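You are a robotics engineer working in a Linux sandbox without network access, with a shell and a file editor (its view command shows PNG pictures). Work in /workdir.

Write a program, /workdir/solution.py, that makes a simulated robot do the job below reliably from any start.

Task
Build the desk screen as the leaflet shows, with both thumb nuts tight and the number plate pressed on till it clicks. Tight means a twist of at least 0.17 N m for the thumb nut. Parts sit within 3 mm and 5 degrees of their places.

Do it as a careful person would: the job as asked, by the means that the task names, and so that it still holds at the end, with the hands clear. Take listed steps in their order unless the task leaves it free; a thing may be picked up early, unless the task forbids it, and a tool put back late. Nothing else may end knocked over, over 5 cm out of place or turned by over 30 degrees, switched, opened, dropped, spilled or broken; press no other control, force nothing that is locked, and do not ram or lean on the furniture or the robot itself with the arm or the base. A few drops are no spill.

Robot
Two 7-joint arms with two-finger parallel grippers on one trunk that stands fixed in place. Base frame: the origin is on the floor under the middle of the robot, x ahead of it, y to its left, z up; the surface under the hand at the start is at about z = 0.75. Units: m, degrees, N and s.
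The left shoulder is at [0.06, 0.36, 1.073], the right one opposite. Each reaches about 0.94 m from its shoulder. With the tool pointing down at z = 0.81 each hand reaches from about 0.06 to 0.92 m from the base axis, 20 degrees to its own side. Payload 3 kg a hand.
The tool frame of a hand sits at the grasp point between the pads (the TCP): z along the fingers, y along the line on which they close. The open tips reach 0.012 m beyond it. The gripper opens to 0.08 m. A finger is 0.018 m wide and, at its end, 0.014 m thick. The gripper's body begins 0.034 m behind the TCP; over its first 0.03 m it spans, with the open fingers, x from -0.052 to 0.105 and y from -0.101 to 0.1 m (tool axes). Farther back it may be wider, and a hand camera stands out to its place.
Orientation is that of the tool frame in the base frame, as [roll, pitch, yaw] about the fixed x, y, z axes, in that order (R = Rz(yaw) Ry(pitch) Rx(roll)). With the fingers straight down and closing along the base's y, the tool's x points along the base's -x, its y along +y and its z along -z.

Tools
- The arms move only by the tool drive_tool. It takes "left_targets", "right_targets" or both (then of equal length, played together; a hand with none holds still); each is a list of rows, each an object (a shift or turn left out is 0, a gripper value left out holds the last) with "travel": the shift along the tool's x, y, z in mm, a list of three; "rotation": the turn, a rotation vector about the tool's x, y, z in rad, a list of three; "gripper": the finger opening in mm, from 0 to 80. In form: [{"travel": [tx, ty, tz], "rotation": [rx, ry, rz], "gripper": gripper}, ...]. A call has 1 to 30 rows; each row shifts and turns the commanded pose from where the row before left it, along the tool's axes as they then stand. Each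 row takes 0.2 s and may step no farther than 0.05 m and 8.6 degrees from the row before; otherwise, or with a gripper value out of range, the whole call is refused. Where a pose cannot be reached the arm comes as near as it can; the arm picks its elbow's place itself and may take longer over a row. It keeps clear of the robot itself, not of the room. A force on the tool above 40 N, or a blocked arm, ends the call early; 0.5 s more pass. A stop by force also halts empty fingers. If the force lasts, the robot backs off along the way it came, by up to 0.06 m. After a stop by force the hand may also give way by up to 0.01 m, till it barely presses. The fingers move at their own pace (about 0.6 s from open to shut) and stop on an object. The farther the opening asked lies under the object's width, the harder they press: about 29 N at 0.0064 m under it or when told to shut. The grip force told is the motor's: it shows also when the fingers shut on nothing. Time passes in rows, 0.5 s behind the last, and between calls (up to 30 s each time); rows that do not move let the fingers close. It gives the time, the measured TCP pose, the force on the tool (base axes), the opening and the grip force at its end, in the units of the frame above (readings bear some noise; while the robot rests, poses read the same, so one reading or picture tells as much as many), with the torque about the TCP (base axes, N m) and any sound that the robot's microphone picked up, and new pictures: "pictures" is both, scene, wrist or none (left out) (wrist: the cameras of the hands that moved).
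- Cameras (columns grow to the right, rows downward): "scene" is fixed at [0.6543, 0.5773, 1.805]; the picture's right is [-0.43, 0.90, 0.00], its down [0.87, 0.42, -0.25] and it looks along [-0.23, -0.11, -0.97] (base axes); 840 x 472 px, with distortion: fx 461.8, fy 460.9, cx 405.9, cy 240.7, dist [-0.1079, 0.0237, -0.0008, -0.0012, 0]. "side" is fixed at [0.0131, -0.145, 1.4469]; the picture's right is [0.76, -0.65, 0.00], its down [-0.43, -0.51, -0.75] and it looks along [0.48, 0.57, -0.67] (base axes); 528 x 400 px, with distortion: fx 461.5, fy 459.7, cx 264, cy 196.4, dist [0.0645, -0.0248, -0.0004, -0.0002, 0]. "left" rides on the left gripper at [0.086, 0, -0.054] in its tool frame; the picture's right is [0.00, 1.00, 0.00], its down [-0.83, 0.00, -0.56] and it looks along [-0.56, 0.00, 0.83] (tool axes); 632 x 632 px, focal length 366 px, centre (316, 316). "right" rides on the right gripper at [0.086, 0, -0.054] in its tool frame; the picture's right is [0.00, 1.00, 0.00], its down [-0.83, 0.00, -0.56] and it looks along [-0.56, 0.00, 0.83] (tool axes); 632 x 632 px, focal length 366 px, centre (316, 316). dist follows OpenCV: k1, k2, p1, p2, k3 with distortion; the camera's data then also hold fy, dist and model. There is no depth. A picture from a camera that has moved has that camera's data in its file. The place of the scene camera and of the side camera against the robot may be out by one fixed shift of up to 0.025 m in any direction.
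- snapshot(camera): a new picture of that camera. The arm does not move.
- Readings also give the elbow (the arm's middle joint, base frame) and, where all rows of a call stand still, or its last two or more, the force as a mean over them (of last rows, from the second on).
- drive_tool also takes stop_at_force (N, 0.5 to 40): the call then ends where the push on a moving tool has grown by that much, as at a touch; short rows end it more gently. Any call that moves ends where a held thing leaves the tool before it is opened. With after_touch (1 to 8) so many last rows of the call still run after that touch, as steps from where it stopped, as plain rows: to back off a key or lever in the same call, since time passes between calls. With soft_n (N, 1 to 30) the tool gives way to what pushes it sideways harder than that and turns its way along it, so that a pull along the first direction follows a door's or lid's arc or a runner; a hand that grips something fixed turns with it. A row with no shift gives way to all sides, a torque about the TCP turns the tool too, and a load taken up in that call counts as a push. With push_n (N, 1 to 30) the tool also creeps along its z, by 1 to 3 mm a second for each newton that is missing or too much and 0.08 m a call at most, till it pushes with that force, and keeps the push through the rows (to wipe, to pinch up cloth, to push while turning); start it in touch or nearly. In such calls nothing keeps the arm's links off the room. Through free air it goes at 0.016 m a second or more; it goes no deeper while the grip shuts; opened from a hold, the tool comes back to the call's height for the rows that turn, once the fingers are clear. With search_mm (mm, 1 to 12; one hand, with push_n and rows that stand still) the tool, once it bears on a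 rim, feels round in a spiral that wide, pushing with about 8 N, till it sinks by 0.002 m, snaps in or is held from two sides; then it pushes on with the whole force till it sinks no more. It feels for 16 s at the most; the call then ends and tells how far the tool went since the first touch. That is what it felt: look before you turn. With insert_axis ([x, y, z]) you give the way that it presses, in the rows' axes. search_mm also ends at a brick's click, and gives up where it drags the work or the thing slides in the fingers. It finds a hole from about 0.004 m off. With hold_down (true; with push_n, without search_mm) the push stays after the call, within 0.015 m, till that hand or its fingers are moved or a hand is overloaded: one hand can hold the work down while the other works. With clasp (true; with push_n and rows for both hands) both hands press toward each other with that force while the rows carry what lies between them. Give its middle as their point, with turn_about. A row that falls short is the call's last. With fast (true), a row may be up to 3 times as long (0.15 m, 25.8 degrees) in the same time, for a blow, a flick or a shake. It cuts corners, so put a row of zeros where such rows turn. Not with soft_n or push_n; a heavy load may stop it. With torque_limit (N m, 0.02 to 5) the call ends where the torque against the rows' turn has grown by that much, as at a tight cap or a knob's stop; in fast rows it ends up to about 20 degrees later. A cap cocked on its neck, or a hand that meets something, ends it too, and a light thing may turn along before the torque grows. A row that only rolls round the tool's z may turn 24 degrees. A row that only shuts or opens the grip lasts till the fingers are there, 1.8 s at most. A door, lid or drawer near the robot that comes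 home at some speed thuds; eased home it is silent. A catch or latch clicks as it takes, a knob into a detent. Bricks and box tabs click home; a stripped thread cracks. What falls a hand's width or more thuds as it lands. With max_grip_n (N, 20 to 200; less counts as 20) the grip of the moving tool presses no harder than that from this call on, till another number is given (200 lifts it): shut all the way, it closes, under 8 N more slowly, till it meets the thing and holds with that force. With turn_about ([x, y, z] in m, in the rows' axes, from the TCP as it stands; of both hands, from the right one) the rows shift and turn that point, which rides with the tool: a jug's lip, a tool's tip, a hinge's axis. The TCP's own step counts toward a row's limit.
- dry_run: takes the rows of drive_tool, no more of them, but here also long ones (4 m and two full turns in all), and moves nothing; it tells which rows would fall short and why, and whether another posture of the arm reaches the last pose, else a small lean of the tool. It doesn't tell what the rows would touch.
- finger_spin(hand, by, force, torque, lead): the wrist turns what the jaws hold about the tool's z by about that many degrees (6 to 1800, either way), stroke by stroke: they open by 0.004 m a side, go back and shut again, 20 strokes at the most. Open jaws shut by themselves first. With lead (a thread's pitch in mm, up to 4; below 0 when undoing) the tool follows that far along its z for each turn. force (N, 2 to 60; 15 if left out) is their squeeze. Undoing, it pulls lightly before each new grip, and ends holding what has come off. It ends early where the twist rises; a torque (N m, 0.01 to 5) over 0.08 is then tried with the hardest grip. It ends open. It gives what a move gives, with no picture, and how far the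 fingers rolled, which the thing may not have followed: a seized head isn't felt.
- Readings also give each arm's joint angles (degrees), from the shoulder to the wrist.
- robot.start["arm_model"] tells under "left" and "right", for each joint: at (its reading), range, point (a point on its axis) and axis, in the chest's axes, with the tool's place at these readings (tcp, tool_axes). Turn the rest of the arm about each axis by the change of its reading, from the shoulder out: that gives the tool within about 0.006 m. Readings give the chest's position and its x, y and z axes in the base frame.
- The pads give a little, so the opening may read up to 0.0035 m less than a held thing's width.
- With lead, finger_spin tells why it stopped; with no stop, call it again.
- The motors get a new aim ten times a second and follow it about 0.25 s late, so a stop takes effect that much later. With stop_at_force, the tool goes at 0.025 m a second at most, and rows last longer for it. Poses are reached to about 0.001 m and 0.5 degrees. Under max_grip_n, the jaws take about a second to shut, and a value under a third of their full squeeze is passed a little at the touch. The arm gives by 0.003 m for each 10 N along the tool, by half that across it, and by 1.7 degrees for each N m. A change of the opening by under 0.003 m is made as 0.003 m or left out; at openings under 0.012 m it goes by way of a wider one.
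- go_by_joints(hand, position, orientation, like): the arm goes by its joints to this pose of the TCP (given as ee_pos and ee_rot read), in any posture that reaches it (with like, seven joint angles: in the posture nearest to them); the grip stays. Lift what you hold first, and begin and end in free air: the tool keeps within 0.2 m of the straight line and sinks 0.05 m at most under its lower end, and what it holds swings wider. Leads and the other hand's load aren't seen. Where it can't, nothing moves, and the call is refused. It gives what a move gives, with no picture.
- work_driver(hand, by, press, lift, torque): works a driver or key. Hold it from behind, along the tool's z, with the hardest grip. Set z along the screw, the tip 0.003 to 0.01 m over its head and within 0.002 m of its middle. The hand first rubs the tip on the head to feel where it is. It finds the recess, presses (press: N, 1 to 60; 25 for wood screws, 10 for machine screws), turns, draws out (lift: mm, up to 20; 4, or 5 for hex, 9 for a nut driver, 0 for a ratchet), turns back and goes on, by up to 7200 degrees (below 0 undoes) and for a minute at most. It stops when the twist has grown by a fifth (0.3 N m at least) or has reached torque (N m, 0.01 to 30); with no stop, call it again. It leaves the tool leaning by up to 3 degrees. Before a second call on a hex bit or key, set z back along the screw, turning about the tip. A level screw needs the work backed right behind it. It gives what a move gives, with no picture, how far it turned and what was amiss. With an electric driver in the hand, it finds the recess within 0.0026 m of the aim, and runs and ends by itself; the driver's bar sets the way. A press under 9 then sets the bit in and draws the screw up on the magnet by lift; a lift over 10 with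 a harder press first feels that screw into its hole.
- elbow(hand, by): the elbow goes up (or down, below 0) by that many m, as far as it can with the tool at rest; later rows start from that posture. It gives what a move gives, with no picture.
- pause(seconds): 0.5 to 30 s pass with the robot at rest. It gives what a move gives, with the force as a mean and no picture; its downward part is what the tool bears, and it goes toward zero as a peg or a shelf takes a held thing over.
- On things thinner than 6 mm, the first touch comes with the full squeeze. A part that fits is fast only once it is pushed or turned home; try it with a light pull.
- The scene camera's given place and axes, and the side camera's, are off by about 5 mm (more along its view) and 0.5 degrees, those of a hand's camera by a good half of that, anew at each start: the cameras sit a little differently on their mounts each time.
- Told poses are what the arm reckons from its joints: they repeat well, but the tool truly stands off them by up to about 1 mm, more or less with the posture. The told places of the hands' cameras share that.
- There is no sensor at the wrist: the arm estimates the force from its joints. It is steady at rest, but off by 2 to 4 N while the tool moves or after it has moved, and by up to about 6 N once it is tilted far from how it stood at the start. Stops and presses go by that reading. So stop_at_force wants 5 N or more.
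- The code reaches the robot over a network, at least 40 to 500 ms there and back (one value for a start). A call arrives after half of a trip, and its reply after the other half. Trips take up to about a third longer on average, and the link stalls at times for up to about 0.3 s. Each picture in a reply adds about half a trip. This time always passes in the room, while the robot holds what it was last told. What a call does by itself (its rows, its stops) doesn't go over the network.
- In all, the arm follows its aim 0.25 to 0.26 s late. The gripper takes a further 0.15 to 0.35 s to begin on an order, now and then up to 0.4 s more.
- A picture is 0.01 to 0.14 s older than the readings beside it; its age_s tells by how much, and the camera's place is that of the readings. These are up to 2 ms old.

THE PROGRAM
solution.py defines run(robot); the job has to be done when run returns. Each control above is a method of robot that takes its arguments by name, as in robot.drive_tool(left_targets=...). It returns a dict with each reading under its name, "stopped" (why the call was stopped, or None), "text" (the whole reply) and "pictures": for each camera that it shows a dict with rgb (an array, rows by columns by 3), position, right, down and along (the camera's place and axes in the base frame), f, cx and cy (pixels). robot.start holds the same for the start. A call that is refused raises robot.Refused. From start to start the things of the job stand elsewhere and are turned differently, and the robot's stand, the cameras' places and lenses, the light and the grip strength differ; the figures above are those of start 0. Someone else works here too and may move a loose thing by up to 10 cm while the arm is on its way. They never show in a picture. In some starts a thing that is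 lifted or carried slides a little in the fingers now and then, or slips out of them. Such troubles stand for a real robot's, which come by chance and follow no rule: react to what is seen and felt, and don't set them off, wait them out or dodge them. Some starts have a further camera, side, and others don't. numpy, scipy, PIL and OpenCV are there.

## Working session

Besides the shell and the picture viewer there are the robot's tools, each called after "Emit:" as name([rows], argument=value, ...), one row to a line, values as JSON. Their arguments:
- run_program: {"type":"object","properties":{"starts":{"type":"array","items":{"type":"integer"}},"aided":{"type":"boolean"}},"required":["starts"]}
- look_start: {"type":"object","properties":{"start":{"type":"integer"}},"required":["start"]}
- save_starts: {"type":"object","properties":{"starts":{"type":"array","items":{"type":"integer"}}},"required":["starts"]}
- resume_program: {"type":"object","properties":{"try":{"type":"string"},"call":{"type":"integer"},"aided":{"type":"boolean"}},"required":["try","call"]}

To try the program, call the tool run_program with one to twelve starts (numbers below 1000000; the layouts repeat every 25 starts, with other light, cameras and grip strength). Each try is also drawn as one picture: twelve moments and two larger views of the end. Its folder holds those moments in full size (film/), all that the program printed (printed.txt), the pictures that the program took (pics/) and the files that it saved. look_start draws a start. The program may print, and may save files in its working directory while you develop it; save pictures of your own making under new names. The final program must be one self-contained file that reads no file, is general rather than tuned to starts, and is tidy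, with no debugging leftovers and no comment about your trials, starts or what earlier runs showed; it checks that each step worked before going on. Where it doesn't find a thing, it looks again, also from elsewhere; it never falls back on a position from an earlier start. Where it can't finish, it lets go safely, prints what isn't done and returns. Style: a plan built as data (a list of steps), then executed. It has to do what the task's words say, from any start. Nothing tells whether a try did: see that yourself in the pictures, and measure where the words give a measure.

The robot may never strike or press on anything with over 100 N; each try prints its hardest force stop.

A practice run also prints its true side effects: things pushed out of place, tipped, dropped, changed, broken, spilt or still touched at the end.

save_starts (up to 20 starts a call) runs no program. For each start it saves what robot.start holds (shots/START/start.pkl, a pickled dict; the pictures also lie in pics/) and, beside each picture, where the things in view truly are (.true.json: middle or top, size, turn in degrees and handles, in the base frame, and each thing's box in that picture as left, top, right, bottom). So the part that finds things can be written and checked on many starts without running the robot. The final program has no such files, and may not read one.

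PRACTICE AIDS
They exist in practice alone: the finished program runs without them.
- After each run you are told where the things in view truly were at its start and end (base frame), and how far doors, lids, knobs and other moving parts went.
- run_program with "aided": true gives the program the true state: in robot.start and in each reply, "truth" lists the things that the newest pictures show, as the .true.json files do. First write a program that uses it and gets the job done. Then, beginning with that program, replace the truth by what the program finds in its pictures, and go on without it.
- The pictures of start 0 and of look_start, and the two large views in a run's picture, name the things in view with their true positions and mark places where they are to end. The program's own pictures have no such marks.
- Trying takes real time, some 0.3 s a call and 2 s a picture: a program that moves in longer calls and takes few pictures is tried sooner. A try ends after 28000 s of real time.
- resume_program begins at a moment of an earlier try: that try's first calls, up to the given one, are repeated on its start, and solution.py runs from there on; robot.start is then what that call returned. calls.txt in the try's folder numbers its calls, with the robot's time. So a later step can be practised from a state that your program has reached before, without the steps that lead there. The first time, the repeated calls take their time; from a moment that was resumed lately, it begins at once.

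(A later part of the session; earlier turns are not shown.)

Emit:
run_program(starts=[300,301,302,303,304,305,306,307,308,309,310,311])

```text
start 300: the program ran to its end; ended at 1160 s after 254 calls; force stops 0; side effects: none; picture: runs/043_start300/film.png
truly, at the start (base frame, m): screen foot middle [0.499, 0.481, 0.769], turned 60.0 degrees; grooved post middle [0.501, 0.201, 0.862], turned -93.0 degrees; grooved post middle [0.581, 0.198, 0.862], turned -3.0 degrees; pin board middle [0.453, 0.842, 0.804], turned 11.0 degrees; joining rail middle [0.473, 0.739, 0.782], turned 11.0 degrees; frosted pane middle [0.464, 0.788, 0.787], turned 11.0 degrees; top rail middle [0.466, 0.103, 0.777], turned -3.0 degrees; thumb nut middle [0.448, 0.151, 0.779], turned -93.0 degrees; thumb nut middle [0.538, 0.146, 0.78], turned -93.0 degrees; number plate middle [0.386, 0.207, 0.792], turned -3.0 degrees; fittings board middle [0.469, 0.158, 0.761], turned -93.0 degrees
truly, at the end (base frame, m): screen foot middle [0.499, 0.481, 0.769], turned 60.0 degrees; grooved post middle [0.425, 0.35, 0.87], turned 59.0 degrees; grooved post middle [0.573, 0.611, 0.87], turned -121.0 degrees; pin board middle [0.499, 0.481, 0.838], turned 61.0 degrees; joining rail middle [0.499, 0.481, 0.893], turned 61.0 degrees; frosted pane middle [0.499, 0.481, 0.927], turned 61.0 degrees; top rail middle [0.5, 0.481, 0.963], turned 61.0 degrees; thumb nut middle [0.423, 0.347, 0.975], turned -21.0 degrees; thumb nut middle [0.575, 0.615, 0.975], turned -46.0 degrees; number plate middle [0.5, 0.481, 0.988], turned 60.0 degrees; panel stand middle [0.463, 0.793, 0.761], turned -79.0 degrees
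While trying to slide the pin board into the grooves: the pin board slid in the fingers
The desk screen is built.

start 301: the program ran to its end; ended at 1087 s after 246 calls; force stops 0; side effects: none; picture: runs/043_start301/film.png
truly, at the start (base frame, m): screen foot middle [0.476, 0.405, 0.769], turned -12.0 degrees; grooved post middle [0.515, 0.248, 0.862], turned -95.0 degrees; grooved post middle [0.594, 0.241, 0.862], turned -5.0 degrees; pin board middle [0.46, 0.825, 0.804], turned -9.0 degrees; joining rail middle [0.443, 0.721, 0.782], turned -9.0 degrees; frosted pane middle [0.451, 0.771, 0.787], turned -9.0 degrees; top rail middle [0.476, 0.151, 0.777], turned -5.0 degrees; thumb nut middle [0.46, 0.199, 0.779], turned -95.0 degrees; thumb nut middle [0.55, 0.192, 0.78], turned -95.0 degrees; number plate middle [0.4, 0.257, 0.792], turned -5.0 degrees; panel stand middle [0.452, 0.775, 0.761], turned -99.0 degrees; fittings board middle [0.481, 0.206, 0.761], turned -95.0 degrees; screen leaflet middle [0.774, 0.73, 0.883], turned -90.0 degrees
truly, at the end (base frame, m): screen foot middle [0.476, 0.421, 0.769], turned -18.0 degrees; grooved post middle [0.334, 0.467, 0.87], turned -19.0 degrees; grooved post middle [0.619, 0.375, 0.87], turned 161.0 degrees; pin board middle [0.476, 0.421, 0.838], turned -18.0 degrees; joining rail middle [0.476, 0.421, 0.893], turned -18.0 degrees; frosted pane middle [0.476, 0.421, 0.927], turned -18.0 degrees; top rail middle [0.476, 0.421, 0.963], turned -18.0 degrees; thumb nut middle [0.622, 0.374, 0.975], turned 75.0 degrees; thumb nut middle [0.33, 0.469, 0.975], turned 4.0 degrees; number plate middle [0.476, 0.421, 0.988], turned -18.0 degrees; panel stand middle [0.452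, 0.775, 0.761], turned -99.0 degrees
truly, parts that move: light switch rocker turns from -7 (shut) to 7 (open) degrees: 7 at the start, 7 to 7 on the way, 7 at the end
The desk screen is built.

start 302: the program ran to its end; ended at 1037 s after 229 calls; force stops 0; side effects: none; picture: runs/043_start302/film.png
truly, at the start (base frame, m): screen foot middle [0.513, 0.467, 0.769], turned -19.0 degrees; grooved post middle [0.57, 0.147, 0.862], turned -100.0 degrees; grooved post middle [0.649, 0.133, 0.862], turned -10.0 degrees; pin board middle [0.503, 0.8, 0.804], turned 13.0 degrees; joining rail middle [0.526, 0.698, 0.782], turned 13.0 degrees; frosted pane middle [0.515, 0.746, 0.787], turned 13.0 degrees; top rail middle [0.523, 0.053, 0.777], turned -10.0 degrees; thumb nut middle [0.512, 0.103, 0.779], turned -100.0 degrees; thumb nut middle [0.601, 0.087, 0.78], turned -100.0 degrees; number plate middle [0.457, 0.166, 0.792], turned -10.0 degrees; fittings board middle [0.533, 0.107, 0.761], turned -100.0 degrees; panel stand middle [0.514, 0.751, 0.761], turned -77.0 degrees
truly, at the end (base frame, m): screen foot middle [0.513, 0.467, 0.769], turned -19.0 degrees; grooved post middle [0.371, 0.514, 0.87], turned -20.0 degrees; grooved post middle [0.655, 0.418, 0.87], turned 160.0 degrees; pin board middle [0.513, 0.466, 0.838], turned -19.0 degrees; joining rail middle [0.513, 0.466, 0.893], turned -19.0 degrees; frosted pane middle [0.513, 0.466, 0.927], turned -19.0 degrees; top rail middle [0.512, 0.466, 0.963], turned -18.0 degrees; thumb nut middle [0.659, 0.416, 0.975], turned 79.0 degrees; thumb nut middle [0.367, 0.515, 0.975], turned 4.0 degrees; number plate middle [0.512, 0.466, 0.988], turned -19.0 degrees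; panel stand middle [0.514, 0.751, 0.761], turned -77.0 degrees
truly, parts that move: light switch rocker turns from -7 (shut) to 7 (open) degrees: 7 at the start, 7 to 7 on the way, 7 at the end
The desk screen is built.

start 303: the program ran to its end; ended at 1187 s after 256 calls; force stops 0; side effects: none; picture: runs/043_start303/film.png
truly, at the start (base frame, m): screen foot middle [0.452, 0.082, 0.769], turned 107.0 degrees; grooved post middle [0.637, -0.226, 0.862], turned -98.0 degrees; grooved post middle [0.716, -0.237, 0.862], turned -8.0 degrees; pin board middle [0.521, 0.463, 0.804], turned 17.0 degrees; joining rail middle [0.551, 0.362, 0.782], turned 17.0 degrees; frosted pane middle [0.536, 0.41, 0.787], turned 17.0 degrees; top rail middle [0.593, -0.32, 0.777], turned -8.0 degrees; thumb nut middle [0.58, -0.271, 0.779], turned -98.0 degrees; thumb nut middle [0.669, -0.284, 0.78], turned -98.0 degrees; number plate middle [0.523, -0.209, 0.792], turned -8.0 degrees; screen leaflet middle [0.825, 0.33, 0.883], turned -90.0 degrees; fittings board middle [0.601, -0.266, 0.761], turned -98.0 degrees; panel stand middle [0.535, 0.415, 0.761], turned -73.0 degrees; light switch rocker middle [0.935, -0.25, 1.193], turned to 7.0 degrees (shut -7.0, open 7.0)
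truly, at the end (base frame, m): screen foot middle [0.45, 0.082, 0.769], turned 119.0 degrees; grooved post middle [0.377, 0.213, 0.87], turned -62.0 degrees; grooved post middle [0.523, -0.049, 0.87], turned 118.0 degrees; pin board middle [0.45, 0.082, 0.838], turned -61.0 degrees; joining rail middle [0.45, 0.082, 0.893], turned -61.0 degrees; frosted pane middle [0.45, 0.082, 0.927], turned -61.0 degrees; top rail middle [0.45, 0.083, 0.963], turned 120.0 degrees; thumb nut middle [0.525, -0.052, 0.975], turned 152.0 degrees; thumb nut middle [0.375, 0.216, 0.975], turned 91.0 degrees; number plate middle [0.45, 0.083, 0.988], turned -61.0 degrees; panel stand middle [0.535, 0.415, 0.761], turned -73.0 degrees
truly, parts that move: light switch rocker turns from -7 (shut) to 7 (open) degrees: 7 at the start, 7 to 7 on the way, 7 at the end
The desk screen is built.

start 304: the program ran to its end; ended at 1003 s after 234 calls; force stops 0; side effects: none; picture: runs/043_start304/film.png
truly, at the start (base frame, m): screen foot middle [0.528, 0.347, 0.769], turned 3.0 degrees; grooved post middle [0.576, 0.128, 0.862], turned -111.0 degrees; grooved post middle [0.651, 0.099, 0.862], turned -21.0 degrees; pin board middle [0.534, 0.779, 0.804], turned -2.0 degrees; joining rail middle [0.531, 0.674, 0.782], turned -2.0 degrees; frosted pane middle [0.533, 0.724, 0.787], turned -2.0 degrees; top rail middle [0.512, 0.046, 0.777], turned -21.0 degrees; thumb nut middle [0.51, 0.097, 0.779], turned -111.0 degrees; thumb nut middle [0.594, 0.064, 0.78], turned -111.0 degrees; number plate middle [0.469, 0.17, 0.792], turned -21.0 degrees; fittings board middle [0.532, 0.097, 0.761], turned -111.0 degrees; panel stand middle [0.533, 0.729,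 0.761], turned -92.0 degrees
truly, at the end (base frame, m): screen foot middle [0.528, 0.347, 0.769], turned 3.0 degrees; grooved post middle [0.677, 0.355, 0.87], turned -178.0 degrees; grooved post middle [0.378, 0.338, 0.87], turned 2.0 degrees; pin board middle [0.528, 0.347, 0.838], turned 3.0 degrees; joining rail middle [0.528, 0.347, 0.893], turned 3.0 degrees; frosted pane middle [0.528, 0.347, 0.927], turned 3.0 degrees; top rail middle [0.527, 0.347, 0.963], turned 3.0 degrees; thumb nut middle [0.681, 0.355, 0.976], turned 93.0 degrees; thumb nut middle [0.374, 0.338, 0.975], turned -23.0 degrees; number plate middle [0.527, 0.347, 0.988], turned 3.0 degrees; panel stand middle [0.533, 0.729, 0.761], turned -92.0 degrees
The desk screen is built.

start 305: the program ran to its end; ended at 985 s after 225 calls; force stops 0; side effects: none; picture: runs/043_start305/film.png
truly, at the start (base frame, m): screen foot middle [0.563, 0.326, 0.769], turned 174.0 degrees; grooved post middle [0.481, 0.147, 0.862], turned -83.0 degrees; grooved post middle [0.56, 0.156, 0.862], turned 7.0 degrees; pin board middle [0.485, 0.653, 0.804], turned -22.0 degrees; joining rail middle [0.446, 0.556, 0.782], turned -22.0 degrees; frosted pane middle [0.465, 0.602, 0.787], turned -22.0 degrees; top rail middle [0.462, 0.044, 0.777], turned 7.0 degrees; thumb nut middle [0.437, 0.088, 0.779], turned -83.0 degrees; thumb nut middle [0.526, 0.099, 0.78], turned -83.0 degrees; number plate middle [0.366, 0.134, 0.792], turned 7.0 degrees; fittings board middle [0.456, 0.099, 0.761], turned -83.0 degrees; panel stand middle [0.466, 0.607, 0.761], turned -112.0 degrees
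truly, at the end (base frame, m): screen foot middle [0.563, 0.326, 0.769], turned 174.0 degrees; grooved post middle [0.414, 0.339, 0.87], turned -6.0 degrees; grooved post middle [0.712, 0.31, 0.87], turned 174.0 degrees; pin board middle [0.563, 0.325, 0.838], turned -6.0 degrees; joining rail middle [0.563, 0.325, 0.893], turned -6.0 degrees; frosted pane middle [0.563, 0.324, 0.927], turned -6.0 degrees; top rail middle [0.563, 0.324, 0.963], turned -5.0 degrees; thumb nut middle [0.715, 0.309, 0.976], turned 101.0 degrees; thumb nut middle [0.41, 0.339, 0.976], turned -35.0 degrees; number plate middle [0.563, 0.324, 0.988], turned -6.0 degrees; panel stand middle [0.466, 0.607, 0.761], turned -112.0 degrees
truly, parts that move: light switch rocker turns from -7 (shut) to 7 (open) degrees: 7 at the start, 7 to 7 on the way, 7 at the end
The desk screen is built.

start 306: the program ran to its end; ended at 1020 s after 236 calls; force stops 0; side effects: none; picture: runs/043_start306/film.png
truly, at the start (base frame, m): screen foot middle [0.554, 0.376, 0.769], turned -168.0 degrees; grooved post middle [0.529, 0.179, 0.862], turned -101.0 degrees; grooved post middle [0.607, 0.163, 0.862], turned -11.0 degrees; pin board middle [0.445, 0.729, 0.804], turned -1.0 degrees; joining rail middle [0.443, 0.624, 0.782], turned -1.0 degrees; frosted pane middle [0.444, 0.674, 0.787], turned -1.0 degrees; top rail middle [0.479, 0.087, 0.777], turned -11.0 degrees; thumb nut middle [0.469, 0.137, 0.779], turned -101.0 degrees; thumb nut middle [0.557, 0.119, 0.78], turned -101.0 degrees; number plate middle [0.416, 0.201, 0.792], turned -11.0 degrees; fittings board middle [0.49, 0.141, 0.761], turned -101.0 degrees; panel stand middle [0.444, 0.679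, 0.761], turned -91.0 degrees
truly, at the end (base frame, m): screen foot middle [0.554, 0.376, 0.769], turned -168.0 degrees; grooved post middle [0.407, 0.346, 0.87], turned 11.0 degrees; grooved post middle [0.701, 0.406, 0.869], turned -170.0 degrees; pin board middle [0.554, 0.376, 0.838], turned 12.0 degrees; joining rail middle [0.554, 0.376, 0.893], turned 12.0 degrees; frosted pane middle [0.554, 0.376, 0.927], turned 12.0 degrees; top rail middle [0.555, 0.376, 0.963], turned 12.0 degrees; thumb nut middle [0.704, 0.407, 0.975], turned 80.0 degrees; thumb nut middle [0.403, 0.345, 0.975], turned -22.0 degrees; number plate middle [0.555, 0.376, 0.988], turned 12.0 degrees; panel stand middle [0.444, 0.679, 0.761], turned -91.0 degrees
truly, parts that move: light switch rocker turns from -7 (shut) to 7 (open) degrees: 7 at the start, 7 to 7 on the way, 7 at the end
The desk screen is built.

start 307: the program ran to its end; ended at 1045 s after 247 calls; force stops 0; side effects: none; picture: runs/043_start307/film.png
truly, at the start (base frame, m): screen foot middle [0.516, 0.427, 0.769], turned 35.0 degrees; grooved post middle [0.537, 0.148, 0.862], turned -74.0 degrees; grooved post middle [0.614, 0.17, 0.862], turned 16.0 degrees; pin board middle [0.488, 0.797, 0.804], turned 24.0 degrees; joining rail middle [0.53, 0.701, 0.782], turned 24.0 degrees; frosted pane middle [0.51, 0.747, 0.787], turned 24.0 degrees; top rail middle [0.535, 0.044, 0.777], turned 16.0 degrees; thumb nut middle [0.503, 0.083, 0.779], turned -74.0 degrees; thumb nut middle [0.59, 0.108, 0.78], turned -74.0 degrees; number plate middle [0.426, 0.117, 0.792], turned 16.0 degrees; panel stand middle [0.508, 0.752, 0.761], turned -66.0 degrees; fittings board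 middle [0.52, 0.097, 0.761], turned -74.0 degrees; screen leaflet middle [0.808, 0.638, 0.883], turned -89.0 degrees
truly, at the end (base frame, m): screen foot middle [0.516, 0.427, 0.769], turned 35.0 degrees; grooved post middle [0.393, 0.341, 0.869], turned 35.0 degrees; grooved post middle [0.638, 0.514, 0.869], turned -146.0 degrees; pin board middle [0.516, 0.427, 0.838], turned 35.0 degrees; joining rail middle [0.515, 0.427, 0.893], turned 35.0 degrees; frosted pane middle [0.515, 0.427, 0.927], turned 35.0 degrees; top rail middle [0.516, 0.428, 0.963], turned 35.0 degrees; thumb nut middle [0.641, 0.516, 0.975], turned 113.0 degrees; thumb nut middle [0.39, 0.339, 0.975], turned -20.0 degrees; number plate middle [0.516, 0.428, 0.988], turned 35.0 degrees; panel stand middle [0.508, 0.751, 0.761], turned -66.0 degrees
The desk screen is built.

start 308: the program ran to its end; ended at 1093 s after 260 calls; force stops 0; side effects: none; picture: runs/043_start308/film.png
truly, at the start (base frame, m): screen foot middle [0.533, 0.094, 0.769], turned -143.0 degrees; grooved post middle [0.658, -0.185, 0.862], turned -110.0 degrees; grooved post middle [0.733, -0.212, 0.862], turned -20.0 degrees; pin board middle [0.499, 0.429, 0.804], turned -6.0 degrees; joining rail middle [0.488, 0.324, 0.782], turned -6.0 degrees; frosted pane middle [0.493, 0.374, 0.787], turned -6.0 degrees; top rail middle [0.596, -0.269, 0.777], turned -20.0 degrees; thumb nut middle [0.593, -0.218, 0.779], turned -110.0 degrees; thumb nut middle [0.678, -0.248, 0.78], turned -110.0 degrees; number plate middle [0.55, -0.146, 0.792], turned -20.0 degrees; fittings board middle [0.615, -0.217, 0.761], turned -110.0 degrees; panel stand middle [0.494, 0.379, 0.761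], turned -96.0 degrees; screen leaflet middle [0.825, 0.33, 0.883], turned -90.0 degrees
truly, at the end (base frame, m): screen foot middle [0.503, 0.066, 0.769], turned -155.0 degrees; grooved post middle [0.639, 0.13, 0.869], turned -156.0 degrees; grooved post middle [0.367, 0.002, 0.869], turned 25.0 degrees; pin board middle [0.503, 0.066, 0.838], turned 25.0 degrees; joining rail middle [0.503, 0.066, 0.893], turned 25.0 degrees; frosted pane middle [0.503, 0.066, 0.927], turned 25.0 degrees; top rail middle [0.504, 0.067, 0.963], turned 25.0 degrees; thumb nut middle [0.642, 0.131, 0.975], turned -3.0 degrees; thumb nut middle [0.364, 0.001, 0.975], turned 117.0 degrees; number plate middle [0.504, 0.067, 0.988], turned 25.0 degrees; panel stand middle [0.494, 0.379, 0.761], turned -96.0 degrees
truly, parts that move: light switch rocker turns from -7 (shut) to 7 (open) degrees: 7 at the start, 7 to 7 on the way, 7 at the end
The desk screen is built.

start 309: the program ran to its end; ended at 1263 s after 273 calls; force stops 0; side effects: none; picture: runs/043_start309/film.png
truly, at the start (base frame, m): screen foot middle [0.747, -0.042, 0.769], turned -32.0 degrees; grooved post middle [0.597, -0.111, 0.862], turned -140.0 degrees; grooved post middle [0.648, -0.172, 0.862], turned -50.0 degrees; pin board middle [0.879, 0.25, 0.804], turned -25.0 degrees; joining rail middle [0.834, 0.155, 0.782], turned -25.0 degrees; frosted pane middle [0.856, 0.201, 0.787], turned -25.0 degrees; top rail middle [0.501, -0.152, 0.777], turned -50.0 degrees; thumb nut middle [0.524, -0.107, 0.779], turned -140.0 degrees; thumb nut middle [0.582, -0.175, 0.78], turned -140.0 degrees; number plate middle [0.523, -0.023, 0.792], turned -50.0 degrees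; fittings board middle [0.543, -0.117, 0.761], turned -140.0 degrees
truly, at the end (base frame, m): screen foot middle [0.703, -0.044, 0.769], turned -50.0 degrees; grooved post middle [0.8, -0.158, 0.869], turned 129.0 degrees; grooved post middle [0.606, 0.07, 0.869], turned -50.0 degrees; pin board middle [0.703, -0.044, 0.838], turned -50.0 degrees; joining rail middle [0.703, -0.044, 0.893], turned -50.0 degrees; frosted pane middle [0.703, -0.044, 0.927], turned -50.0 degrees; top rail middle [0.704, -0.044, 0.963], turned -50.0 degrees; thumb nut middle [0.803, -0.161, 0.975], turned -73.0 degrees; thumb nut middle [0.604, 0.073, 0.975], turned -44.0 degrees; number plate middle [0.704, -0.044, 0.988], turned -50.0 degrees
truly, parts that move: light switch rocker turns from -7 (shut) to 7 (open) degrees: 7 at the start, 7 to 7 on the way, 7 at the end
The desk screen is built.

start 310: the program ran to its end; ended at 1126 s after 242 calls; force stops 0; side effects: none; picture: runs/043_start310/film.png
truly, at the start (base frame, m): screen foot middle [0.478, 0.067, 0.769], turned 24.0 degrees; grooved post middle [0.621, -0.15, 0.862], turned -91.0 degrees; grooved post middle [0.701, -0.151, 0.862], turned -1.0 degrees; pin board middle [0.438, 0.452, 0.804], turned 6.0 degrees; joining rail middle [0.448, 0.348, 0.782], turned 6.0 degrees; frosted pane middle [0.443, 0.397, 0.787], turned 6.0 degrees; top rail middle [0.59, -0.25, 0.777], turned -1.0 degrees; thumb nut middle [0.57, -0.202, 0.779], turned -91.0 degrees; thumb nut middle [0.66, -0.204, 0.78], turned -91.0 degrees; number plate middle [0.506, -0.149, 0.792], turned -1.0 degrees; fittings board middle [0.59, -0.195, 0.761], turned -91.0 degrees; screen leaflet middle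 [0.775, 0.38, 0.883], turned -90.0 degrees; panel stand middle [0.443, 0.402, 0.761], turned -84.0 degrees
truly, at the end (base frame, m): screen foot middle [0.478, 0.067, 0.769], turned 24.0 degrees; grooved post middle [0.615, 0.128, 0.869], turned -157.0 degrees; grooved post middle [0.341, 0.007, 0.869], turned 23.0 degrees; pin board middle [0.478, 0.068, 0.838], turned 24.0 degrees; joining rail middle [0.478, 0.068, 0.893], turned 24.0 degrees; frosted pane middle [0.478, 0.068, 0.927], turned 24.0 degrees; top rail middle [0.478, 0.067, 0.963], turned 24.0 degrees; thumb nut middle [0.337, 0.005, 0.975], turned 127.0 degrees; thumb nut middle [0.619, 0.13, 0.975], turned -169.0 degrees; number plate middle [0.478, 0.067, 0.988], turned 24.0 degrees; panel stand middle [0.443, 0.402, 0.761], turned -84.0 degrees
truly, parts that move: light switch rocker turns from -7 (shut) to 7 (open) degrees: 7 at the start, 7 to 7 on the way, 7 at the end
The desk screen is built.

start 311: the program ran to its end; ended at 1193 s after 255 calls; force stops 0; side effects: none; picture: runs/043_start311/film.png
truly, at the start (base frame, m): screen foot middle [0.557, 0.086, 0.769], turned 156.0 degrees; grooved post middle [0.663, -0.161, 0.862], turned -110.0 degrees; grooved post middle [0.738, -0.189, 0.862], turned -20.0 degrees; pin board middle [0.554, 0.479, 0.804], turned -9.0 degrees; joining rail middle [0.537, 0.375, 0.782], turned -9.0 degrees; frosted pane middle [0.545, 0.424, 0.787], turned -9.0 degrees; top rail middle [0.601, -0.245, 0.777], turned -20.0 degrees; thumb nut middle [0.598, -0.194, 0.779], turned -110.0 degrees; thumb nut middle [0.683, -0.225, 0.78], turned -110.0 degrees; number plate middle [0.555, -0.122, 0.792], turned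 -20.0 degrees; fittings board middle [0.62, -0.193, 0.761], turned -110.0 degrees; panel stand middle [0.546, 0.429, 0.761], turned -99.0 degrees
truly, at the end (base frame, m): screen foot middle [0.557, 0.086, 0.769], turned 156.0 degrees; grooved post middle [0.694, 0.025, 0.869], turned 155.0 degrees; grooved post middle [0.42, 0.148, 0.869], turned -25.0 degrees; pin board middle [0.557, 0.087, 0.838], turned -24.0 degrees; joining rail middle [0.557, 0.086, 0.893], turned -24.0 degrees; frosted pane middle [0.557, 0.087, 0.927], turned -24.0 degrees; top rail middle [0.557, 0.086, 0.963], turned -25.0 degrees; thumb nut middle [0.416, 0.15, 0.975], turned 126.0 degrees; thumb nut middle [0.697, 0.023, 0.975], turned 150.0 degrees; number plate middle [0.557, 0.086, 0.988], turned -25.0 degrees; panel stand middle [0.546, 0.429, 0.761], turned -99.0 degrees
truly, parts that move: light switch rocker turns from -7 (shut) to 7 (open) degrees: 7 at the start, 7 to 7 on the way, 7 at the end
The desk screen is built.
```

```bash
cd /workdir; for d in runs/043_*; do echo "$d troubles $(grep -c TROUBLE $d/log.txt) exc $(grep -c EXCEPTION $d/log.txt) torque-stops $(grep 'twist (24' $d/log.txt | grep -c 'the torque') clicks $(grep -ci 'heard' $d/log.txt)"; done; grep -i -h "heard" runs/043_start300/log.txt | cut -c1-250;  grep -h "twist (24" runs/043_start300/log.txt | cut -c1-250; grep -h "TEXT" runs/043_start300/log.txt | grep -i "rolled\|twist" | cut -c1-330
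```

```text
runs/043_start300 troubles 1 exc 0 torque-stops 2 clicks 1
runs/043_start301 troubles 0 exc 0 torque-stops 2 clicks 1
runs/043_start302 troubles 0 exc 0 torque-stops 2 clicks 1
runs/043_start303 troubles 0 exc 0 torque-stops 2 clicks 1
runs/043_start304 troubles 0 exc 0 torque-stops 2 clicks 1
runs/043_start305 troubles 0 exc 0 torque-stops 2 clicks 1
runs/043_start306 troubles 0 exc 0 torque-stops 2 clicks 1
runs/043_start307 troubles 0 exc 0 torque-stops 2 clicks 1
runs/043_start308 troubles 0 exc 0 torque-stops 2 clicks 1
runs/043_start309 troubles 0 exc 0 torque-stops 2 clicks 1
runs/043_start310 troubles 0 exc 0 torque-stops 2 clicks 1
runs/043_start311 troubles 0 exc 0 torque-stops 2 clicks 1
[1136.1 #247] TEXT heard: snap ('l', array([499.8, 479.2, 989.4]), array([-5.2, -4.3, 22. ]))
[ 834.9 #198] twist (24, 1.5) {'torque_limit': 0.32} stopped in row 3 (left hand): the torque grew by the amount asked; the -15.8 [-18  10  -9 118   2  52 -44]
[1045.0 #220] twist (24, 1.5) {'torque_limit': 0.32} stopped in row 3 (left hand): the torque grew by the amount asked; the -64.4 [ 18 -27 -17 159  -9  47 -56]
[ 725.3 #194] TEXT fingers rolled: 720.0 | strokes: 5
[ 777.2 #195] TEXT fingers rolled: 720.0 | strokes: 5
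[ 832.1 #196] TEXT fingers rolled: 450.0 | strokes: 6 | stopped: the twist at the wrist rose to the torque asked for
[ 937.0 #216] TEXT fingers rolled: 720.0 | strokes: 5
[ 987.7 #217] TEXT fingers rolled: 720.0 | strokes: 5
[1042.3 #218] TEXT fingers rolled: 449.0 | strokes: 6 | stopped: the twist at the wrist rose to the torque asked for
```

Emit:
run_program(starts=[312,313,314,315,316,317,318,319,320,321,322,323])

```text
start 312: the program ran to its end; ended at 1182 s after 263 calls; force stops 0; side effects: none; picture: runs/044_start312/film.png
truly, at the start (base frame, m): screen foot middle [0.527, 0.071, 0.769], turned 134.0 degrees; grooved post middle [0.588, -0.196, 0.862], turned -80.0 degrees; grooved post middle [0.667, -0.182, 0.862], turned 10.0 degrees; pin board middle [0.534, 0.417, 0.804], turned -16.0 degrees; joining rail middle [0.504, 0.317, 0.782], turned -16.0 degrees; frosted pane middle [0.518, 0.365, 0.787], turned -16.0 degrees; top rail middle [0.576, -0.299, 0.777], turned 10.0 degrees; thumb nut middle [0.548, -0.256, 0.779], turned -80.0 degrees; thumb nut middle [0.637, -0.241, 0.78], turned -80.0 degrees; number plate middle [0.475, -0.215, 0.792], turned 10.0 degrees; fittings board middle [0.566, -0.245, 0.761], turned -80.0 degrees; panel stand middle [0.52, 0.369, 0.761], turned -106.0 degrees; screen leaflet middle [0.825, 0.33, 0.883], turned -90.0 degrees
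truly, at the end (base frame, m): screen foot middle [0.527, 0.071, 0.769], turned 134.0 degrees; grooved post middle [0.422, 0.178, 0.869], turned -46.0 degrees; grooved post middle [0.632, -0.037, 0.869], turned 133.0 degrees; pin board middle [0.527, 0.071, 0.838], turned -46.0 degrees; joining rail middle [0.527, 0.071, 0.893], turned -46.0 degrees; frosted pane middle [0.527, 0.071, 0.927], turned -46.0 degrees; top rail middle [0.528, 0.07, 0.963], turned -45.0 degrees; thumb nut middle [0.635, -0.039, 0.975], turned 179.0 degrees; thumb nut middle [0.419, 0.181, 0.975], turned -177.0 degrees; number plate middle [0.528, 0.07, 0.988], turned -46.0 degrees; panel stand middle [0.519, 0.369, 0.761], turned -106.0 degrees
truly, parts that move: light switch rocker turns from -7 (shut) to 7 (open) degrees: 7 at the start, 7 to 7 on the way, 7 at the end
While trying to screw the first thumb nut tight: the first thumb nut is not where it was
The desk screen is built.

start 313: the program ran to its end; ended at 1142 s after 262 calls; force stops 0; side effects: none; picture: runs/044_start313/film.png
truly, at the start (base frame, m): screen foot middle [0.558, 0.399, 0.769], turned 4.0 degrees; grooved post middle [0.557, 0.196, 0.862], turned -96.0 degrees; grooved post middle [0.636, 0.188, 0.862], turned -6.0 degrees; pin board middle [0.479, 0.789, 0.804], turned 7.0 degrees; joining rail middle [0.491, 0.685, 0.782], turned 7.0 degrees; frosted pane middle [0.485, 0.734, 0.787], turned 7.0 degrees; top rail middle [0.516, 0.1, 0.777], turned -6.0 degrees; thumb nut middle [0.501, 0.149, 0.779], turned -96.0 degrees; thumb nut middle [0.591, 0.139, 0.78], turned -96.0 degrees; number plate middle [0.442, 0.209, 0.792], turned -6.0 degrees; fittings board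 middle [0.522, 0.155, 0.761], turned -96.0 degrees; light switch rocker middle [0.885, 0.15, 1.193], turned to 7.0 degrees (shut -7.0, open 7.0); panel stand middle [0.485, 0.739, 0.761], turned -83.0 degrees
truly, at the end (base frame, m): screen foot middle [0.558, 0.399, 0.769], turned 4.0 degrees; grooved post middle [0.409, 0.388, 0.87], turned 3.0 degrees; grooved post middle [0.707, 0.409, 0.87], turned -177.0 degrees; pin board middle [0.558, 0.398, 0.838], turned 4.0 degrees; joining rail middle [0.558, 0.398, 0.893], turned 4.0 degrees; frosted pane middle [0.558, 0.398, 0.927], turned 4.0 degrees; top rail middle [0.557, 0.399, 0.963], turned 4.0 degrees; thumb nut middle [0.711, 0.409, 0.976], turned 106.0 degrees; thumb nut middle [0.405, 0.388, 0.975], turned -40.0 degrees; number plate middle [0.557, 0.399, 0.988], turned 4.0 degrees; panel stand middle [0.485, 0.739, 0.761], turned -83.0 degrees
truly, parts that move: light switch rocker turns from -7 (shut) to 7 (open) degrees: 7 at the start, 7 to 7 on the way, 7 at the end
While trying to stand the first post in its socket: the first post slid in the fingers
While trying to press the number plate on till it clicks: the number plate slid in the fingers
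While trying to press the number plate on till it clicks: the number plate slipped out of the fingers
The desk screen is built.

start 314: the program ran to its end; ended at 1133 s after 257 calls; force stops 0; side effects: none; picture: runs/044_start314/film.png
truly, at the start (base frame, m): screen foot middle [0.461, 0.028, 0.769], turned 173.0 degrees; grooved post middle [0.594, -0.154, 0.862], turned -104.0 degrees; grooved post middle [0.671, -0.173, 0.862], turned -14.0 degrees; pin board middle [0.465, 0.375, 0.804], turned -17.0 degrees; joining rail middle [0.435, 0.275, 0.782], turned -17.0 degrees; frosted pane middle [0.45, 0.323, 0.787], turned -17.0 degrees; top rail middle [0.54, -0.243, 0.777], turned -14.0 degrees; thumb nut middle [0.532, -0.193, 0.779], turned -104.0 degrees; thumb nut middle [0.62, -0.215, 0.78], turned -104.0 degrees; number plate middle [0.482, -0.126, 0.792], turned -14.0 degrees; fittings board middle [0.554, -0.19, 0.761], turned -104.0 degrees; screen leaflet middle [0.743, 0.346, 0.883], turned -90.0 degrees; panel stand middle [0.451, 0.327, 0.761], turned -107.0 degrees
truly, at the end (base frame, m): screen foot middle [0.461, 0.028, 0.769], turned 173.0 degrees; grooved post middle [0.61, 0.01, 0.869], turned 172.0 degrees; grooved post middle [0.313, 0.047, 0.87], turned -8.0 degrees; pin board middle [0.461, 0.028, 0.838], turned -7.0 degrees; joining rail middle [0.461, 0.028, 0.893], turned -7.0 degrees; frosted pane middle [0.461, 0.028, 0.927], turned -7.0 degrees; top rail middle [0.461, 0.029, 0.963], turned -7.0 degrees; thumb nut middle [0.614, 0.009, 0.975], turned -44.0 degrees; thumb nut middle [0.309, 0.047, 0.975], turned 141.0 degrees; number plate middle [0.461, 0.029, 0.988], turned -7.0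 degrees; panel stand middle [0.451, 0.327, 0.761], turned -107.0 degrees
While trying to screw the second thumb nut tight: the second thumb nut is not where it was
The desk screen is built.

start 315: the program ran to its end; ended at 1296 s after 296 calls; force stops 0; side effects: none; picture: runs/044_start315/film.png
truly, at the start (base frame, m): screen foot middle [0.61, 0.066, 0.769], turned 122.0 degrees; grooved post middle [0.69, -0.215, 0.862], turned -103.0 degrees; grooved post middle [0.769, -0.232, 0.862], turned -13.0 degrees; pin board middle [0.619, 0.423, 0.804], turned 6.0 degrees; joining rail middle [0.63, 0.318, 0.782], turned 6.0 degrees; frosted pane middle [0.624, 0.368, 0.787], turned 6.0 degrees; top rail middle [0.639, -0.306, 0.777], turned -13.0 degrees; thumb nut middle [0.63, -0.255, 0.779], turned -103.0 degrees; thumb nut middle [0.718, -0.275, 0.78], turned -103.0 degrees; number plate middle [0.578, -0.19, 0.792], turned -13.0 degrees; fittings board middle [0.651, -0.252, 0.761], turned -103.0 degrees; panel stand middle [0.624, 0.373, 0.761], turned -84.0 degrees
truly, at the end (base frame, m): screen foot middle [0.61, 0.065, 0.769], turned 122.0 degrees; grooved post middle [0.53, 0.192, 0.869], turned -59.0 degrees; grooved post middle [0.69, -0.061, 0.869], turned 121.0 degrees; pin board middle [0.61, 0.066, 0.838], turned -58.0 degrees; joining rail middle [0.61, 0.066, 0.893], turned 122.0 degrees; frosted pane middle [0.61, 0.066, 0.927], turned -58.0 degrees; top rail middle [0.61, 0.066, 0.963], turned 122.0 degrees; thumb nut middle [0.692, -0.065, 0.975], turned 141.0 degrees; thumb nut middle [0.528, 0.196, 0.975], turned 95.0 degrees; number plate middle [0.61, 0.066, 0.988], turned 122.0 degrees
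truly, parts that move: light switch rocker turns from -7 (shut) to 7 (open) degrees: 7 at the start, 7 to 7 on the way, 7 at the end
While trying to screw the first thumb nut tight: the first post is not where it was
The desk screen is built.

start 316: the program ran to its end; ended at 1092 s after 254 calls; force stops 0; side effects: none; picture: runs/044_start316/film.png
truly, at the start (base frame, m): screen foot middle [0.555, 0.062, 0.769], turned 86.0 degrees; grooved post middle [0.588, -0.224, 0.862], turned -101.0 degrees; grooved post middle [0.667, -0.24, 0.862], turned -11.0 degrees; pin board middle [0.491, 0.418, 0.804], turned 10.0 degrees; joining rail middle [0.51, 0.314, 0.782], turned 10.0 degrees; frosted pane middle [0.501, 0.364, 0.787], turned 10.0 degrees; top rail middle [0.54, -0.317, 0.777], turned -11.0 degrees; thumb nut middle [0.529, -0.267, 0.779], turned -101.0 degrees; thumb nut middle [0.618, -0.284, 0.78], turned -101.0 degrees; number plate middle [0.475, -0.202, 0.792], turned -11.0 degrees; screen leaflet middle [0.804, 0.225, 0.883], turned -88.0 degrees; fittings board middle [0.55, -0.263, 0.761], turned -101.0 degrees; panel stand middle [0.5, 0.369, 0.761], turned -80.0 degrees; light switch rocker middle [0.935, -0.25, 1.193], turned to 7.0 degrees (shut -7.0, open 7.0)
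truly, at the end (base frame, m): screen foot middle [0.569, 0.032, 0.769], turned 105.0 degrees; grooved post middle [0.532, 0.177, 0.869], turned -76.0 degrees; grooved post middle [0.607, -0.113, 0.869], turned 104.0 degrees; pin board middle [0.569, 0.032, 0.838], turned -75.0 degrees; joining rail middle [0.569, 0.032, 0.893], turned -75.0 degrees; frosted pane middle [0.569, 0.032, 0.927], turned -75.0 degrees; top rail middle [0.57, 0.032, 0.963], turned 105.0 degrees; thumb nut middle [0.531, 0.181, 0.975], turned 81.0 degrees; thumb nut middle [0.608, -0.117, 0.975], turned 150.0 degrees; number plate middle [0.57, 0.032, 0.988], turned -76.0 degrees; panel stand middle [0.5, 0.368, 0.761], turned -80.0 degrees
truly, parts that move: light switch rocker turns from -7 (shut) to 7 (open) degrees: 7 at the start, 7 to 7 on the way, 7 at the end
The desk screen is built.

start 317: the program ran to its end; ended at 1179 s after 271 calls; force stops 0; side effects: none; picture: runs/044_start317/film.png
truly, at the start (base frame, m): screen foot middle [0.445, 0.424, 0.769], turned -74.0 degrees; grooved post middle [0.575, 0.124, 0.862], turned -89.0 degrees; grooved post middle [0.655, 0.125, 0.862], turned 1.0 degrees; pin board middle [0.51, 0.798, 0.804], turned 1.0 degrees; joining rail middle [0.512, 0.693, 0.782], turned 1.0 degrees; frosted pane middle [0.511, 0.743, 0.787], turned 1.0 degrees; top rail middle [0.546, 0.024, 0.777], turned 1.0 degrees; thumb nut middle [0.525, 0.07, 0.779], turned -89.0 degrees; thumb nut middle [0.615, 0.071, 0.78], turned -89.0 degrees; number plate middle [0.46, 0.122, 0.792], turned 1.0 degrees; fittings board middle [0.545, 0.079, 0.761], turned -89.0 degrees; panel stand middle [0.511, 0.748, 0.761],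 turned -89.0 degrees; light switch rocker middle [0.935, 0.1, 1.193], turned to 7.0 degrees (shut -7.0, open 7.0)
truly, at the end (base frame, m): screen foot middle [0.399, 0.424, 0.769], turned -98.0 degrees; grooved post middle [0.419, 0.573, 0.87], turned -99.0 degrees; grooved post middle [0.379, 0.276, 0.87], turned 81.0 degrees; pin board middle [0.399, 0.424, 0.838], turned 82.0 degrees; joining rail middle [0.399, 0.424, 0.893], turned 82.0 degrees; frosted pane middle [0.399, 0.424, 0.927], turned 82.0 degrees; top rail middle [0.4, 0.425, 0.963], turned 82.0 degrees; thumb nut middle [0.378, 0.272, 0.975], turned 73.0 degrees; thumb nut middle [0.42, 0.577, 0.975], turned -24.0 degrees; number plate middle [0.4, 0.425, 0.988], turned 82.0 degrees; panel stand middle [0.511, 0.748, 0.761], turned -89.0 degrees
truly, parts that move: light switch rocker turns from -7 (shut) to 7 (open) degrees: 7 at the start, 7 to 7 on the way, 7 at the end
The desk screen is built.

start 318: the program ran to its end; ended at 1143 s after 267 calls; force stops 0; side effects: none; picture: runs/044_start318/film.png
truly, at the start (base frame, m): screen foot middle [0.528, -0.06, 0.769], turned -3.0 degrees; grooved post middle [0.54, -0.166, 0.862], turned -89.0 degrees; grooved post middle [0.62, -0.165, 0.862], turned 1.0 degrees; pin board middle [0.516, 0.437, 0.804], turned 17.0 degrees; joining rail middle [0.547, 0.337, 0.782], turned 17.0 degrees; frosted pane middle [0.532, 0.385, 0.787], turned 17.0 degrees; top rail middle [0.511, -0.266, 0.777], turned 1.0 degrees; thumb nut middle [0.491, -0.22, 0.779], turned -89.0 degrees; thumb nut middle [0.581, -0.218, 0.78], turned -89.0 degrees; number plate middle [0.425, -0.168, 0.792], turned 1.0 degrees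; fittings board middle [0.511, -0.211, 0.761], turned -89.0 degrees; screen leaflet middle [0.825, 0.33, 0.883], turned -90.0 degrees; panel stand middle [0.531, 0.389, 0.761], turned -73.0 degrees
truly, at the end (base frame, m): screen foot middle [0.528, -0.03, 0.769], turned -3.0 degrees; grooved post middle [0.677, -0.037, 0.87], turned 176.0 degrees; grooved post middle [0.378, -0.023, 0.87], turned -4.0 degrees; pin board middle [0.528, -0.03, 0.838], turned -3.0 degrees; joining rail middle [0.528, -0.03, 0.893], turned -3.0 degrees; frosted pane middle [0.528, -0.03, 0.927], turned -3.0 degrees; top rail middle [0.527, -0.03, 0.963], turned -3.0 degrees; thumb nut middle [0.681, -0.038, 0.976], turned 82.0 degrees; thumb nut middle [0.374, -0.023, 0.976], turned 123.0 degrees; number plate middle [0.527, -0.03, 0.988], turned -3.0 degrees; panel stand middle [0.531, 0.39, 0.761], turned -73.0 degrees
truly, parts that move: light switch rocker turns from -7 (shut) to 7 (open) degrees: 7 at the start, 7 to 7 on the way, 7 at the end
The desk screen is built.

start 319: the program ran to its end; ended at 1064 s after 246 calls; force stops 0; side effects: none; picture: runs/044_start319/film.png
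truly, at the start (base frame, m): screen foot middle [0.467, 0.442, 0.769], turned 178.0 degrees; grooved post middle [0.584, 0.185, 0.862], turned -86.0 degrees; grooved post middle [0.663, 0.191, 0.862], turned 4.0 degrees; pin board middle [0.484, 0.816, 0.804], turned 1.0 degrees; joining rail middle [0.486, 0.711, 0.782], turned 1.0 degrees; frosted pane middle [0.485, 0.761, 0.787], turned 1.0 degrees; top rail middle [0.561, 0.084, 0.777], turned 4.0 degrees; thumb nut middle [0.538, 0.129, 0.779], turned -86.0 degrees; thumb nut middle [0.627, 0.136, 0.78], turned -86.0 degrees; number plate middle [0.469, 0.177, 0.792], turned 4.0 degrees; fittings board middle [0.557, 0.138, 0.761], turned -86.0 degrees; light switch rocker middle [0.884, 0.15, 1.193], turned to 7.0 degrees (shut -7.0, open 7.0)
truly, at the end (base frame, m): screen foot middle [0.495, 0.442, 0.769], turned 179.0 degrees; grooved post middle [0.345, 0.446, 0.87], turned -2.0 degrees; grooved post middle [0.645, 0.438, 0.87], turned 178.0 degrees; pin board middle [0.495, 0.442, 0.838], turned -1.0 degrees; joining rail middle [0.495, 0.442, 0.893], turned -1.0 degrees; frosted pane middle [0.495, 0.442, 0.927], turned -1.0 degrees; top rail middle [0.495, 0.443, 0.963], turned -1.0 degrees; thumb nut middle [0.649, 0.438, 0.975], turned 99.0 degrees; thumb nut middle [0.342, 0.446, 0.975], turned -3.0 degrees; number plate middle [0.495, 0.443, 0.988], turned -1.0 degrees; panel stand middle [0.485, 0.766, 0.761], turned -89.0 degrees
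truly, parts that move: light switch rocker turns from -7 (shut) to 7 (open) degrees: 7 at the start, 7 to 7 on the way, 7 at the end
The desk screen is built.

start 320: the program ran to its end; ended at 1237 s after 305 calls; force stops 0; side effects: none; picture: runs/044_start320/film.png
truly, at the start (base frame, m): screen foot middle [0.601, 0.411, 0.769], turned -106.0 degrees; grooved post middle [0.617, 0.135, 0.862], turned -94.0 degrees; grooved post middle [0.697, 0.129, 0.862], turned -4.0 degrees; pin board middle [0.486, 0.768, 0.804], turned 0.0 degrees; joining rail middle [0.486, 0.663, 0.782], turned 0.0 degrees; frosted pane middle [0.486, 0.713, 0.787], turned 0.0 degrees; top rail middle [0.58, 0.037, 0.777], turned -4.0 degrees; thumb nut middle [0.563, 0.086, 0.779], turned -94.0 degrees; thumb nut middle [0.653, 0.079, 0.78], turned -94.0 degrees; number plate middle [0.502, 0.143, 0.792], turned -4.0 degrees; fittings board middle [0.584, 0.092, 0.761], turned -94.0 degrees
truly, at the end (base frame, m): screen foot middle [0.601, 0.413, 0.769], turned -100.0 degrees; grooved post middle [0.574, 0.266, 0.87], turned 79.0 degrees; grooved post middle [0.627, 0.56, 0.87], turned -101.0 degrees; pin board middle [0.601, 0.413, 0.838], turned 80.0 degrees; joining rail middle [0.601, 0.413, 0.893], turned 80.0 degrees; frosted pane middle [0.601, 0.413, 0.927], turned 80.0 degrees; top rail middle [0.601, 0.412, 0.963], turned 80.0 degrees; thumb nut middle [0.628, 0.564, 0.975], turned 21.0 degrees; thumb nut middle [0.574, 0.262, 0.975], turned 62.0 degrees; number plate middle [0.601, 0.412, 0.988], turned -100.0 degrees; panel stand middle [0.486, 0.718, 0.761], turned -90.0 degrees
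truly, parts that move: light switch rocker turns from -7 (shut) to 7 (open) degrees: 7 at the start, 7 to 7 on the way, 7 at the end
While trying to screw the second thumb nut tight: the second thumb nut has to be taken anew
While trying to screw the second thumb nut tight: the second thumb nut is not where it was
The desk screen is built.

start 321: the program ran to its end; ended at 1199 s after 256 calls; force stops 0; side effects: none; picture: runs/044_start321/film.png
truly, at the start (base frame, m): screen foot middle [0.526, 0.355, 0.769], turned 173.0 degrees; grooved post middle [0.602, 0.143, 0.862], turned -112.0 degrees; grooved post middle [0.676, 0.112, 0.862], turned -22.0 degrees; pin board middle [0.498, 0.804, 0.804], turned -23.0 degrees; joining rail middle [0.457, 0.708, 0.782], turned -23.0 degrees; frosted pane middle [0.477, 0.754, 0.787], turned -23.0 degrees; top rail middle [0.536, 0.061, 0.777], turned -22.0 degrees; thumb nut middle [0.535, 0.113, 0.779], turned -112.0 degrees; thumb nut middle [0.618, 0.078, 0.78], turned -112.0 degrees; number plate middle [0.495, 0.186, 0.792], turned -22.0 degrees; panel stand middle [0.478, 0.758, 0.761], turned -113.0 degrees
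truly, at the end (base frame, m): screen foot middle [0.526, 0.355, 0.769], turned 173.0 degrees; grooved post middle [0.675, 0.337, 0.87], turned 172.0 degrees; grooved post middle [0.377, 0.373, 0.87], turned -8.0 degrees; pin board middle [0.526, 0.355, 0.838], turned -7.0 degrees; joining rail middle [0.526, 0.355, 0.893], turned -7.0 degrees; frosted pane middle [0.526, 0.355, 0.927], turned -7.0 degrees; top rail middle [0.526, 0.355, 0.963], turned -7.0 degrees; thumb nut middle [0.373, 0.374, 0.976], turned -11.0 degrees; thumb nut middle [0.679, 0.337, 0.976], turned -70.0 degrees; number plate middle [0.526, 0.355, 0.988], turned -7.0 degrees; panel stand middle [0.478, 0.758, 0.761], turned -113.0 degrees
truly, parts that move: light switch rocker turns from -7 (shut) to 7 (open) degrees: 7 at the start, 7 to 7 on the way, 7 at the end
While trying to stand the first post in its socket: the first post slid in the fingers
While trying to screw the first thumb nut tight: the first thumb nut is not where it was
The desk screen is built.

start 322: the program ran to its end; ended at 1104 s after 264 calls; force stops 0; side effects: none; picture: runs/044_start322/film.png
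truly, at the start (base frame, m): screen foot middle [0.464, 0.438, 0.769], turned -27.0 degrees; grooved post middle [0.592, 0.23, 0.862], turned -77.0 degrees; grooved post middle [0.669, 0.249, 0.862], turned 13.0 degrees; pin board middle [0.497, 0.76, 0.804], turned -10.0 degrees; joining rail middle [0.479, 0.657, 0.782], turned -10.0 degrees; frosted pane middle [0.487, 0.706, 0.787], turned -10.0 degrees; top rail middle [0.586, 0.126, 0.777], turned 13.0 degrees; thumb nut middle [0.555, 0.167, 0.779], turned -77.0 degrees; thumb nut middle [0.643, 0.188, 0.78], turned -77.0 degrees; number plate middle [0.48, 0.203, 0.792], turned 13.0 degrees; fittings board middle [0.573, 0.179, 0.761], turned -77.0 degrees; panel stand middle [0.488, 0.711, 0.761], turned -100.0 degrees; light switch rocker middle [0.885, 0.15, 1.193], turned to 7.0 degrees (shut -7.0, open 7.0)
truly, at the end (base frame, m): screen foot middle [0.491, 0.439, 0.769], turned -3.0 degrees; grooved post middle [0.342, 0.446, 0.87], turned -3.0 degrees; grooved post middle [0.641, 0.431, 0.87], turned 176.0 degrees; pin board middle [0.491, 0.439, 0.838], turned -3.0 degrees; joining rail middle [0.491, 0.439, 0.893], turned -3.0 degrees; frosted pane middle [0.491, 0.439, 0.927], turned -3.0 degrees; top rail middle [0.491, 0.439, 0.963], turned -3.0 degrees; thumb nut middle [0.645, 0.431, 0.976], turned 100.0 degrees; thumb nut middle [0.338, 0.446, 0.976], turned -17.0 degrees; number plate middle [0.491, 0.439, 0.988], turned -3.0 degrees; panel stand middle [0.488, 0.711, 0.761], turned -100.0 degrees
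truly, parts that move: light switch rocker turns from -7 (shut) to 7 (open) degrees: 7 at the start, 7 to 7 on the way, 7 at the end
While trying to lay the top rail over the studs: the top rail slipped out of the fingers
The desk screen is built.

start 323: the program ran to its end; ended at 1349 s after 302 calls; force stops 0; side effects: none; picture: runs/044_start323/film.png
truly, at the start (base frame, m): screen foot middle [0.507, -0.009, 0.769], turned 6.0 degrees; grooved post middle [0.635, -0.182, 0.862], turned -80.0 degrees; grooved post middle [0.714, -0.167, 0.862], turned 10.0 degrees; pin board middle [0.498, 0.448, 0.804], turned 11.0 degrees; joining rail middle [0.518, 0.345, 0.782], turned 11.0 degrees; frosted pane middle [0.508, 0.394, 0.787], turned 11.0 degrees; top rail middle [0.623, -0.285, 0.777], turned 10.0 degrees; thumb nut middle [0.595, -0.243, 0.779], turned -80.0 degrees; thumb nut middle [0.684, -0.227, 0.78], turned -80.0 degrees; number plate middle [0.522, -0.202, 0.792], turned 10.0 degrees; fittings board middle [0.614, -0.231, 0.761], turned -80.0 degrees; panel stand middle [0.507, 0.398, 0.761], turned -79.0 degrees; screen leaflet middle [0.812, 0.327, 0.883], turned -88.0 degrees; light switch rocker middle [0.935, -0.25, 1.193], turned to 7.0 degrees (shut -7.0, open 7.0)
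truly, at the end (base frame, m): screen foot middle [0.507, -0.009, 0.769], turned 6.0 degrees; grooved post middle [0.656, 0.008, 0.87], turned -174.0 degrees; grooved post middle [0.359, -0.026, 0.87], turned 6.0 degrees; pin board middle [0.507, -0.009, 0.838], turned 6.0 degrees; joining rail middle [0.507, -0.009, 0.893], turned 6.0 degrees; frosted pane middle [0.507, -0.009, 0.927], turned 6.0 degrees; top rail middle [0.508, -0.008, 0.963], turned 7.0 degrees; thumb nut middle [0.66, 0.008, 0.975], turned -151.0 degrees; thumb nut middle [0.355, -0.026, 0.975], turned 143.0 degrees; number plate middle [0.508, -0.009, 0.988], turned 6.0 degrees; panel stand middle [0.507, 0.398, 0.761], turned -79.0 degrees
truly, parts that move: light switch rocker turns from -7 (shut) to 7 (open) degrees: 7 at the start, 7 to 7 on the way, 7 at the end
While trying to stand the first post in its socket: the first post slid in the fingers
While trying to screw the first thumb nut tight: the first thumb nut has to be taken anew
While trying to screw the first thumb nut tight: the first thumb nut has to be taken anew
While trying to screw the first thumb nut tight: the first thumb nut has to be taken anew
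The desk screen is built.
```

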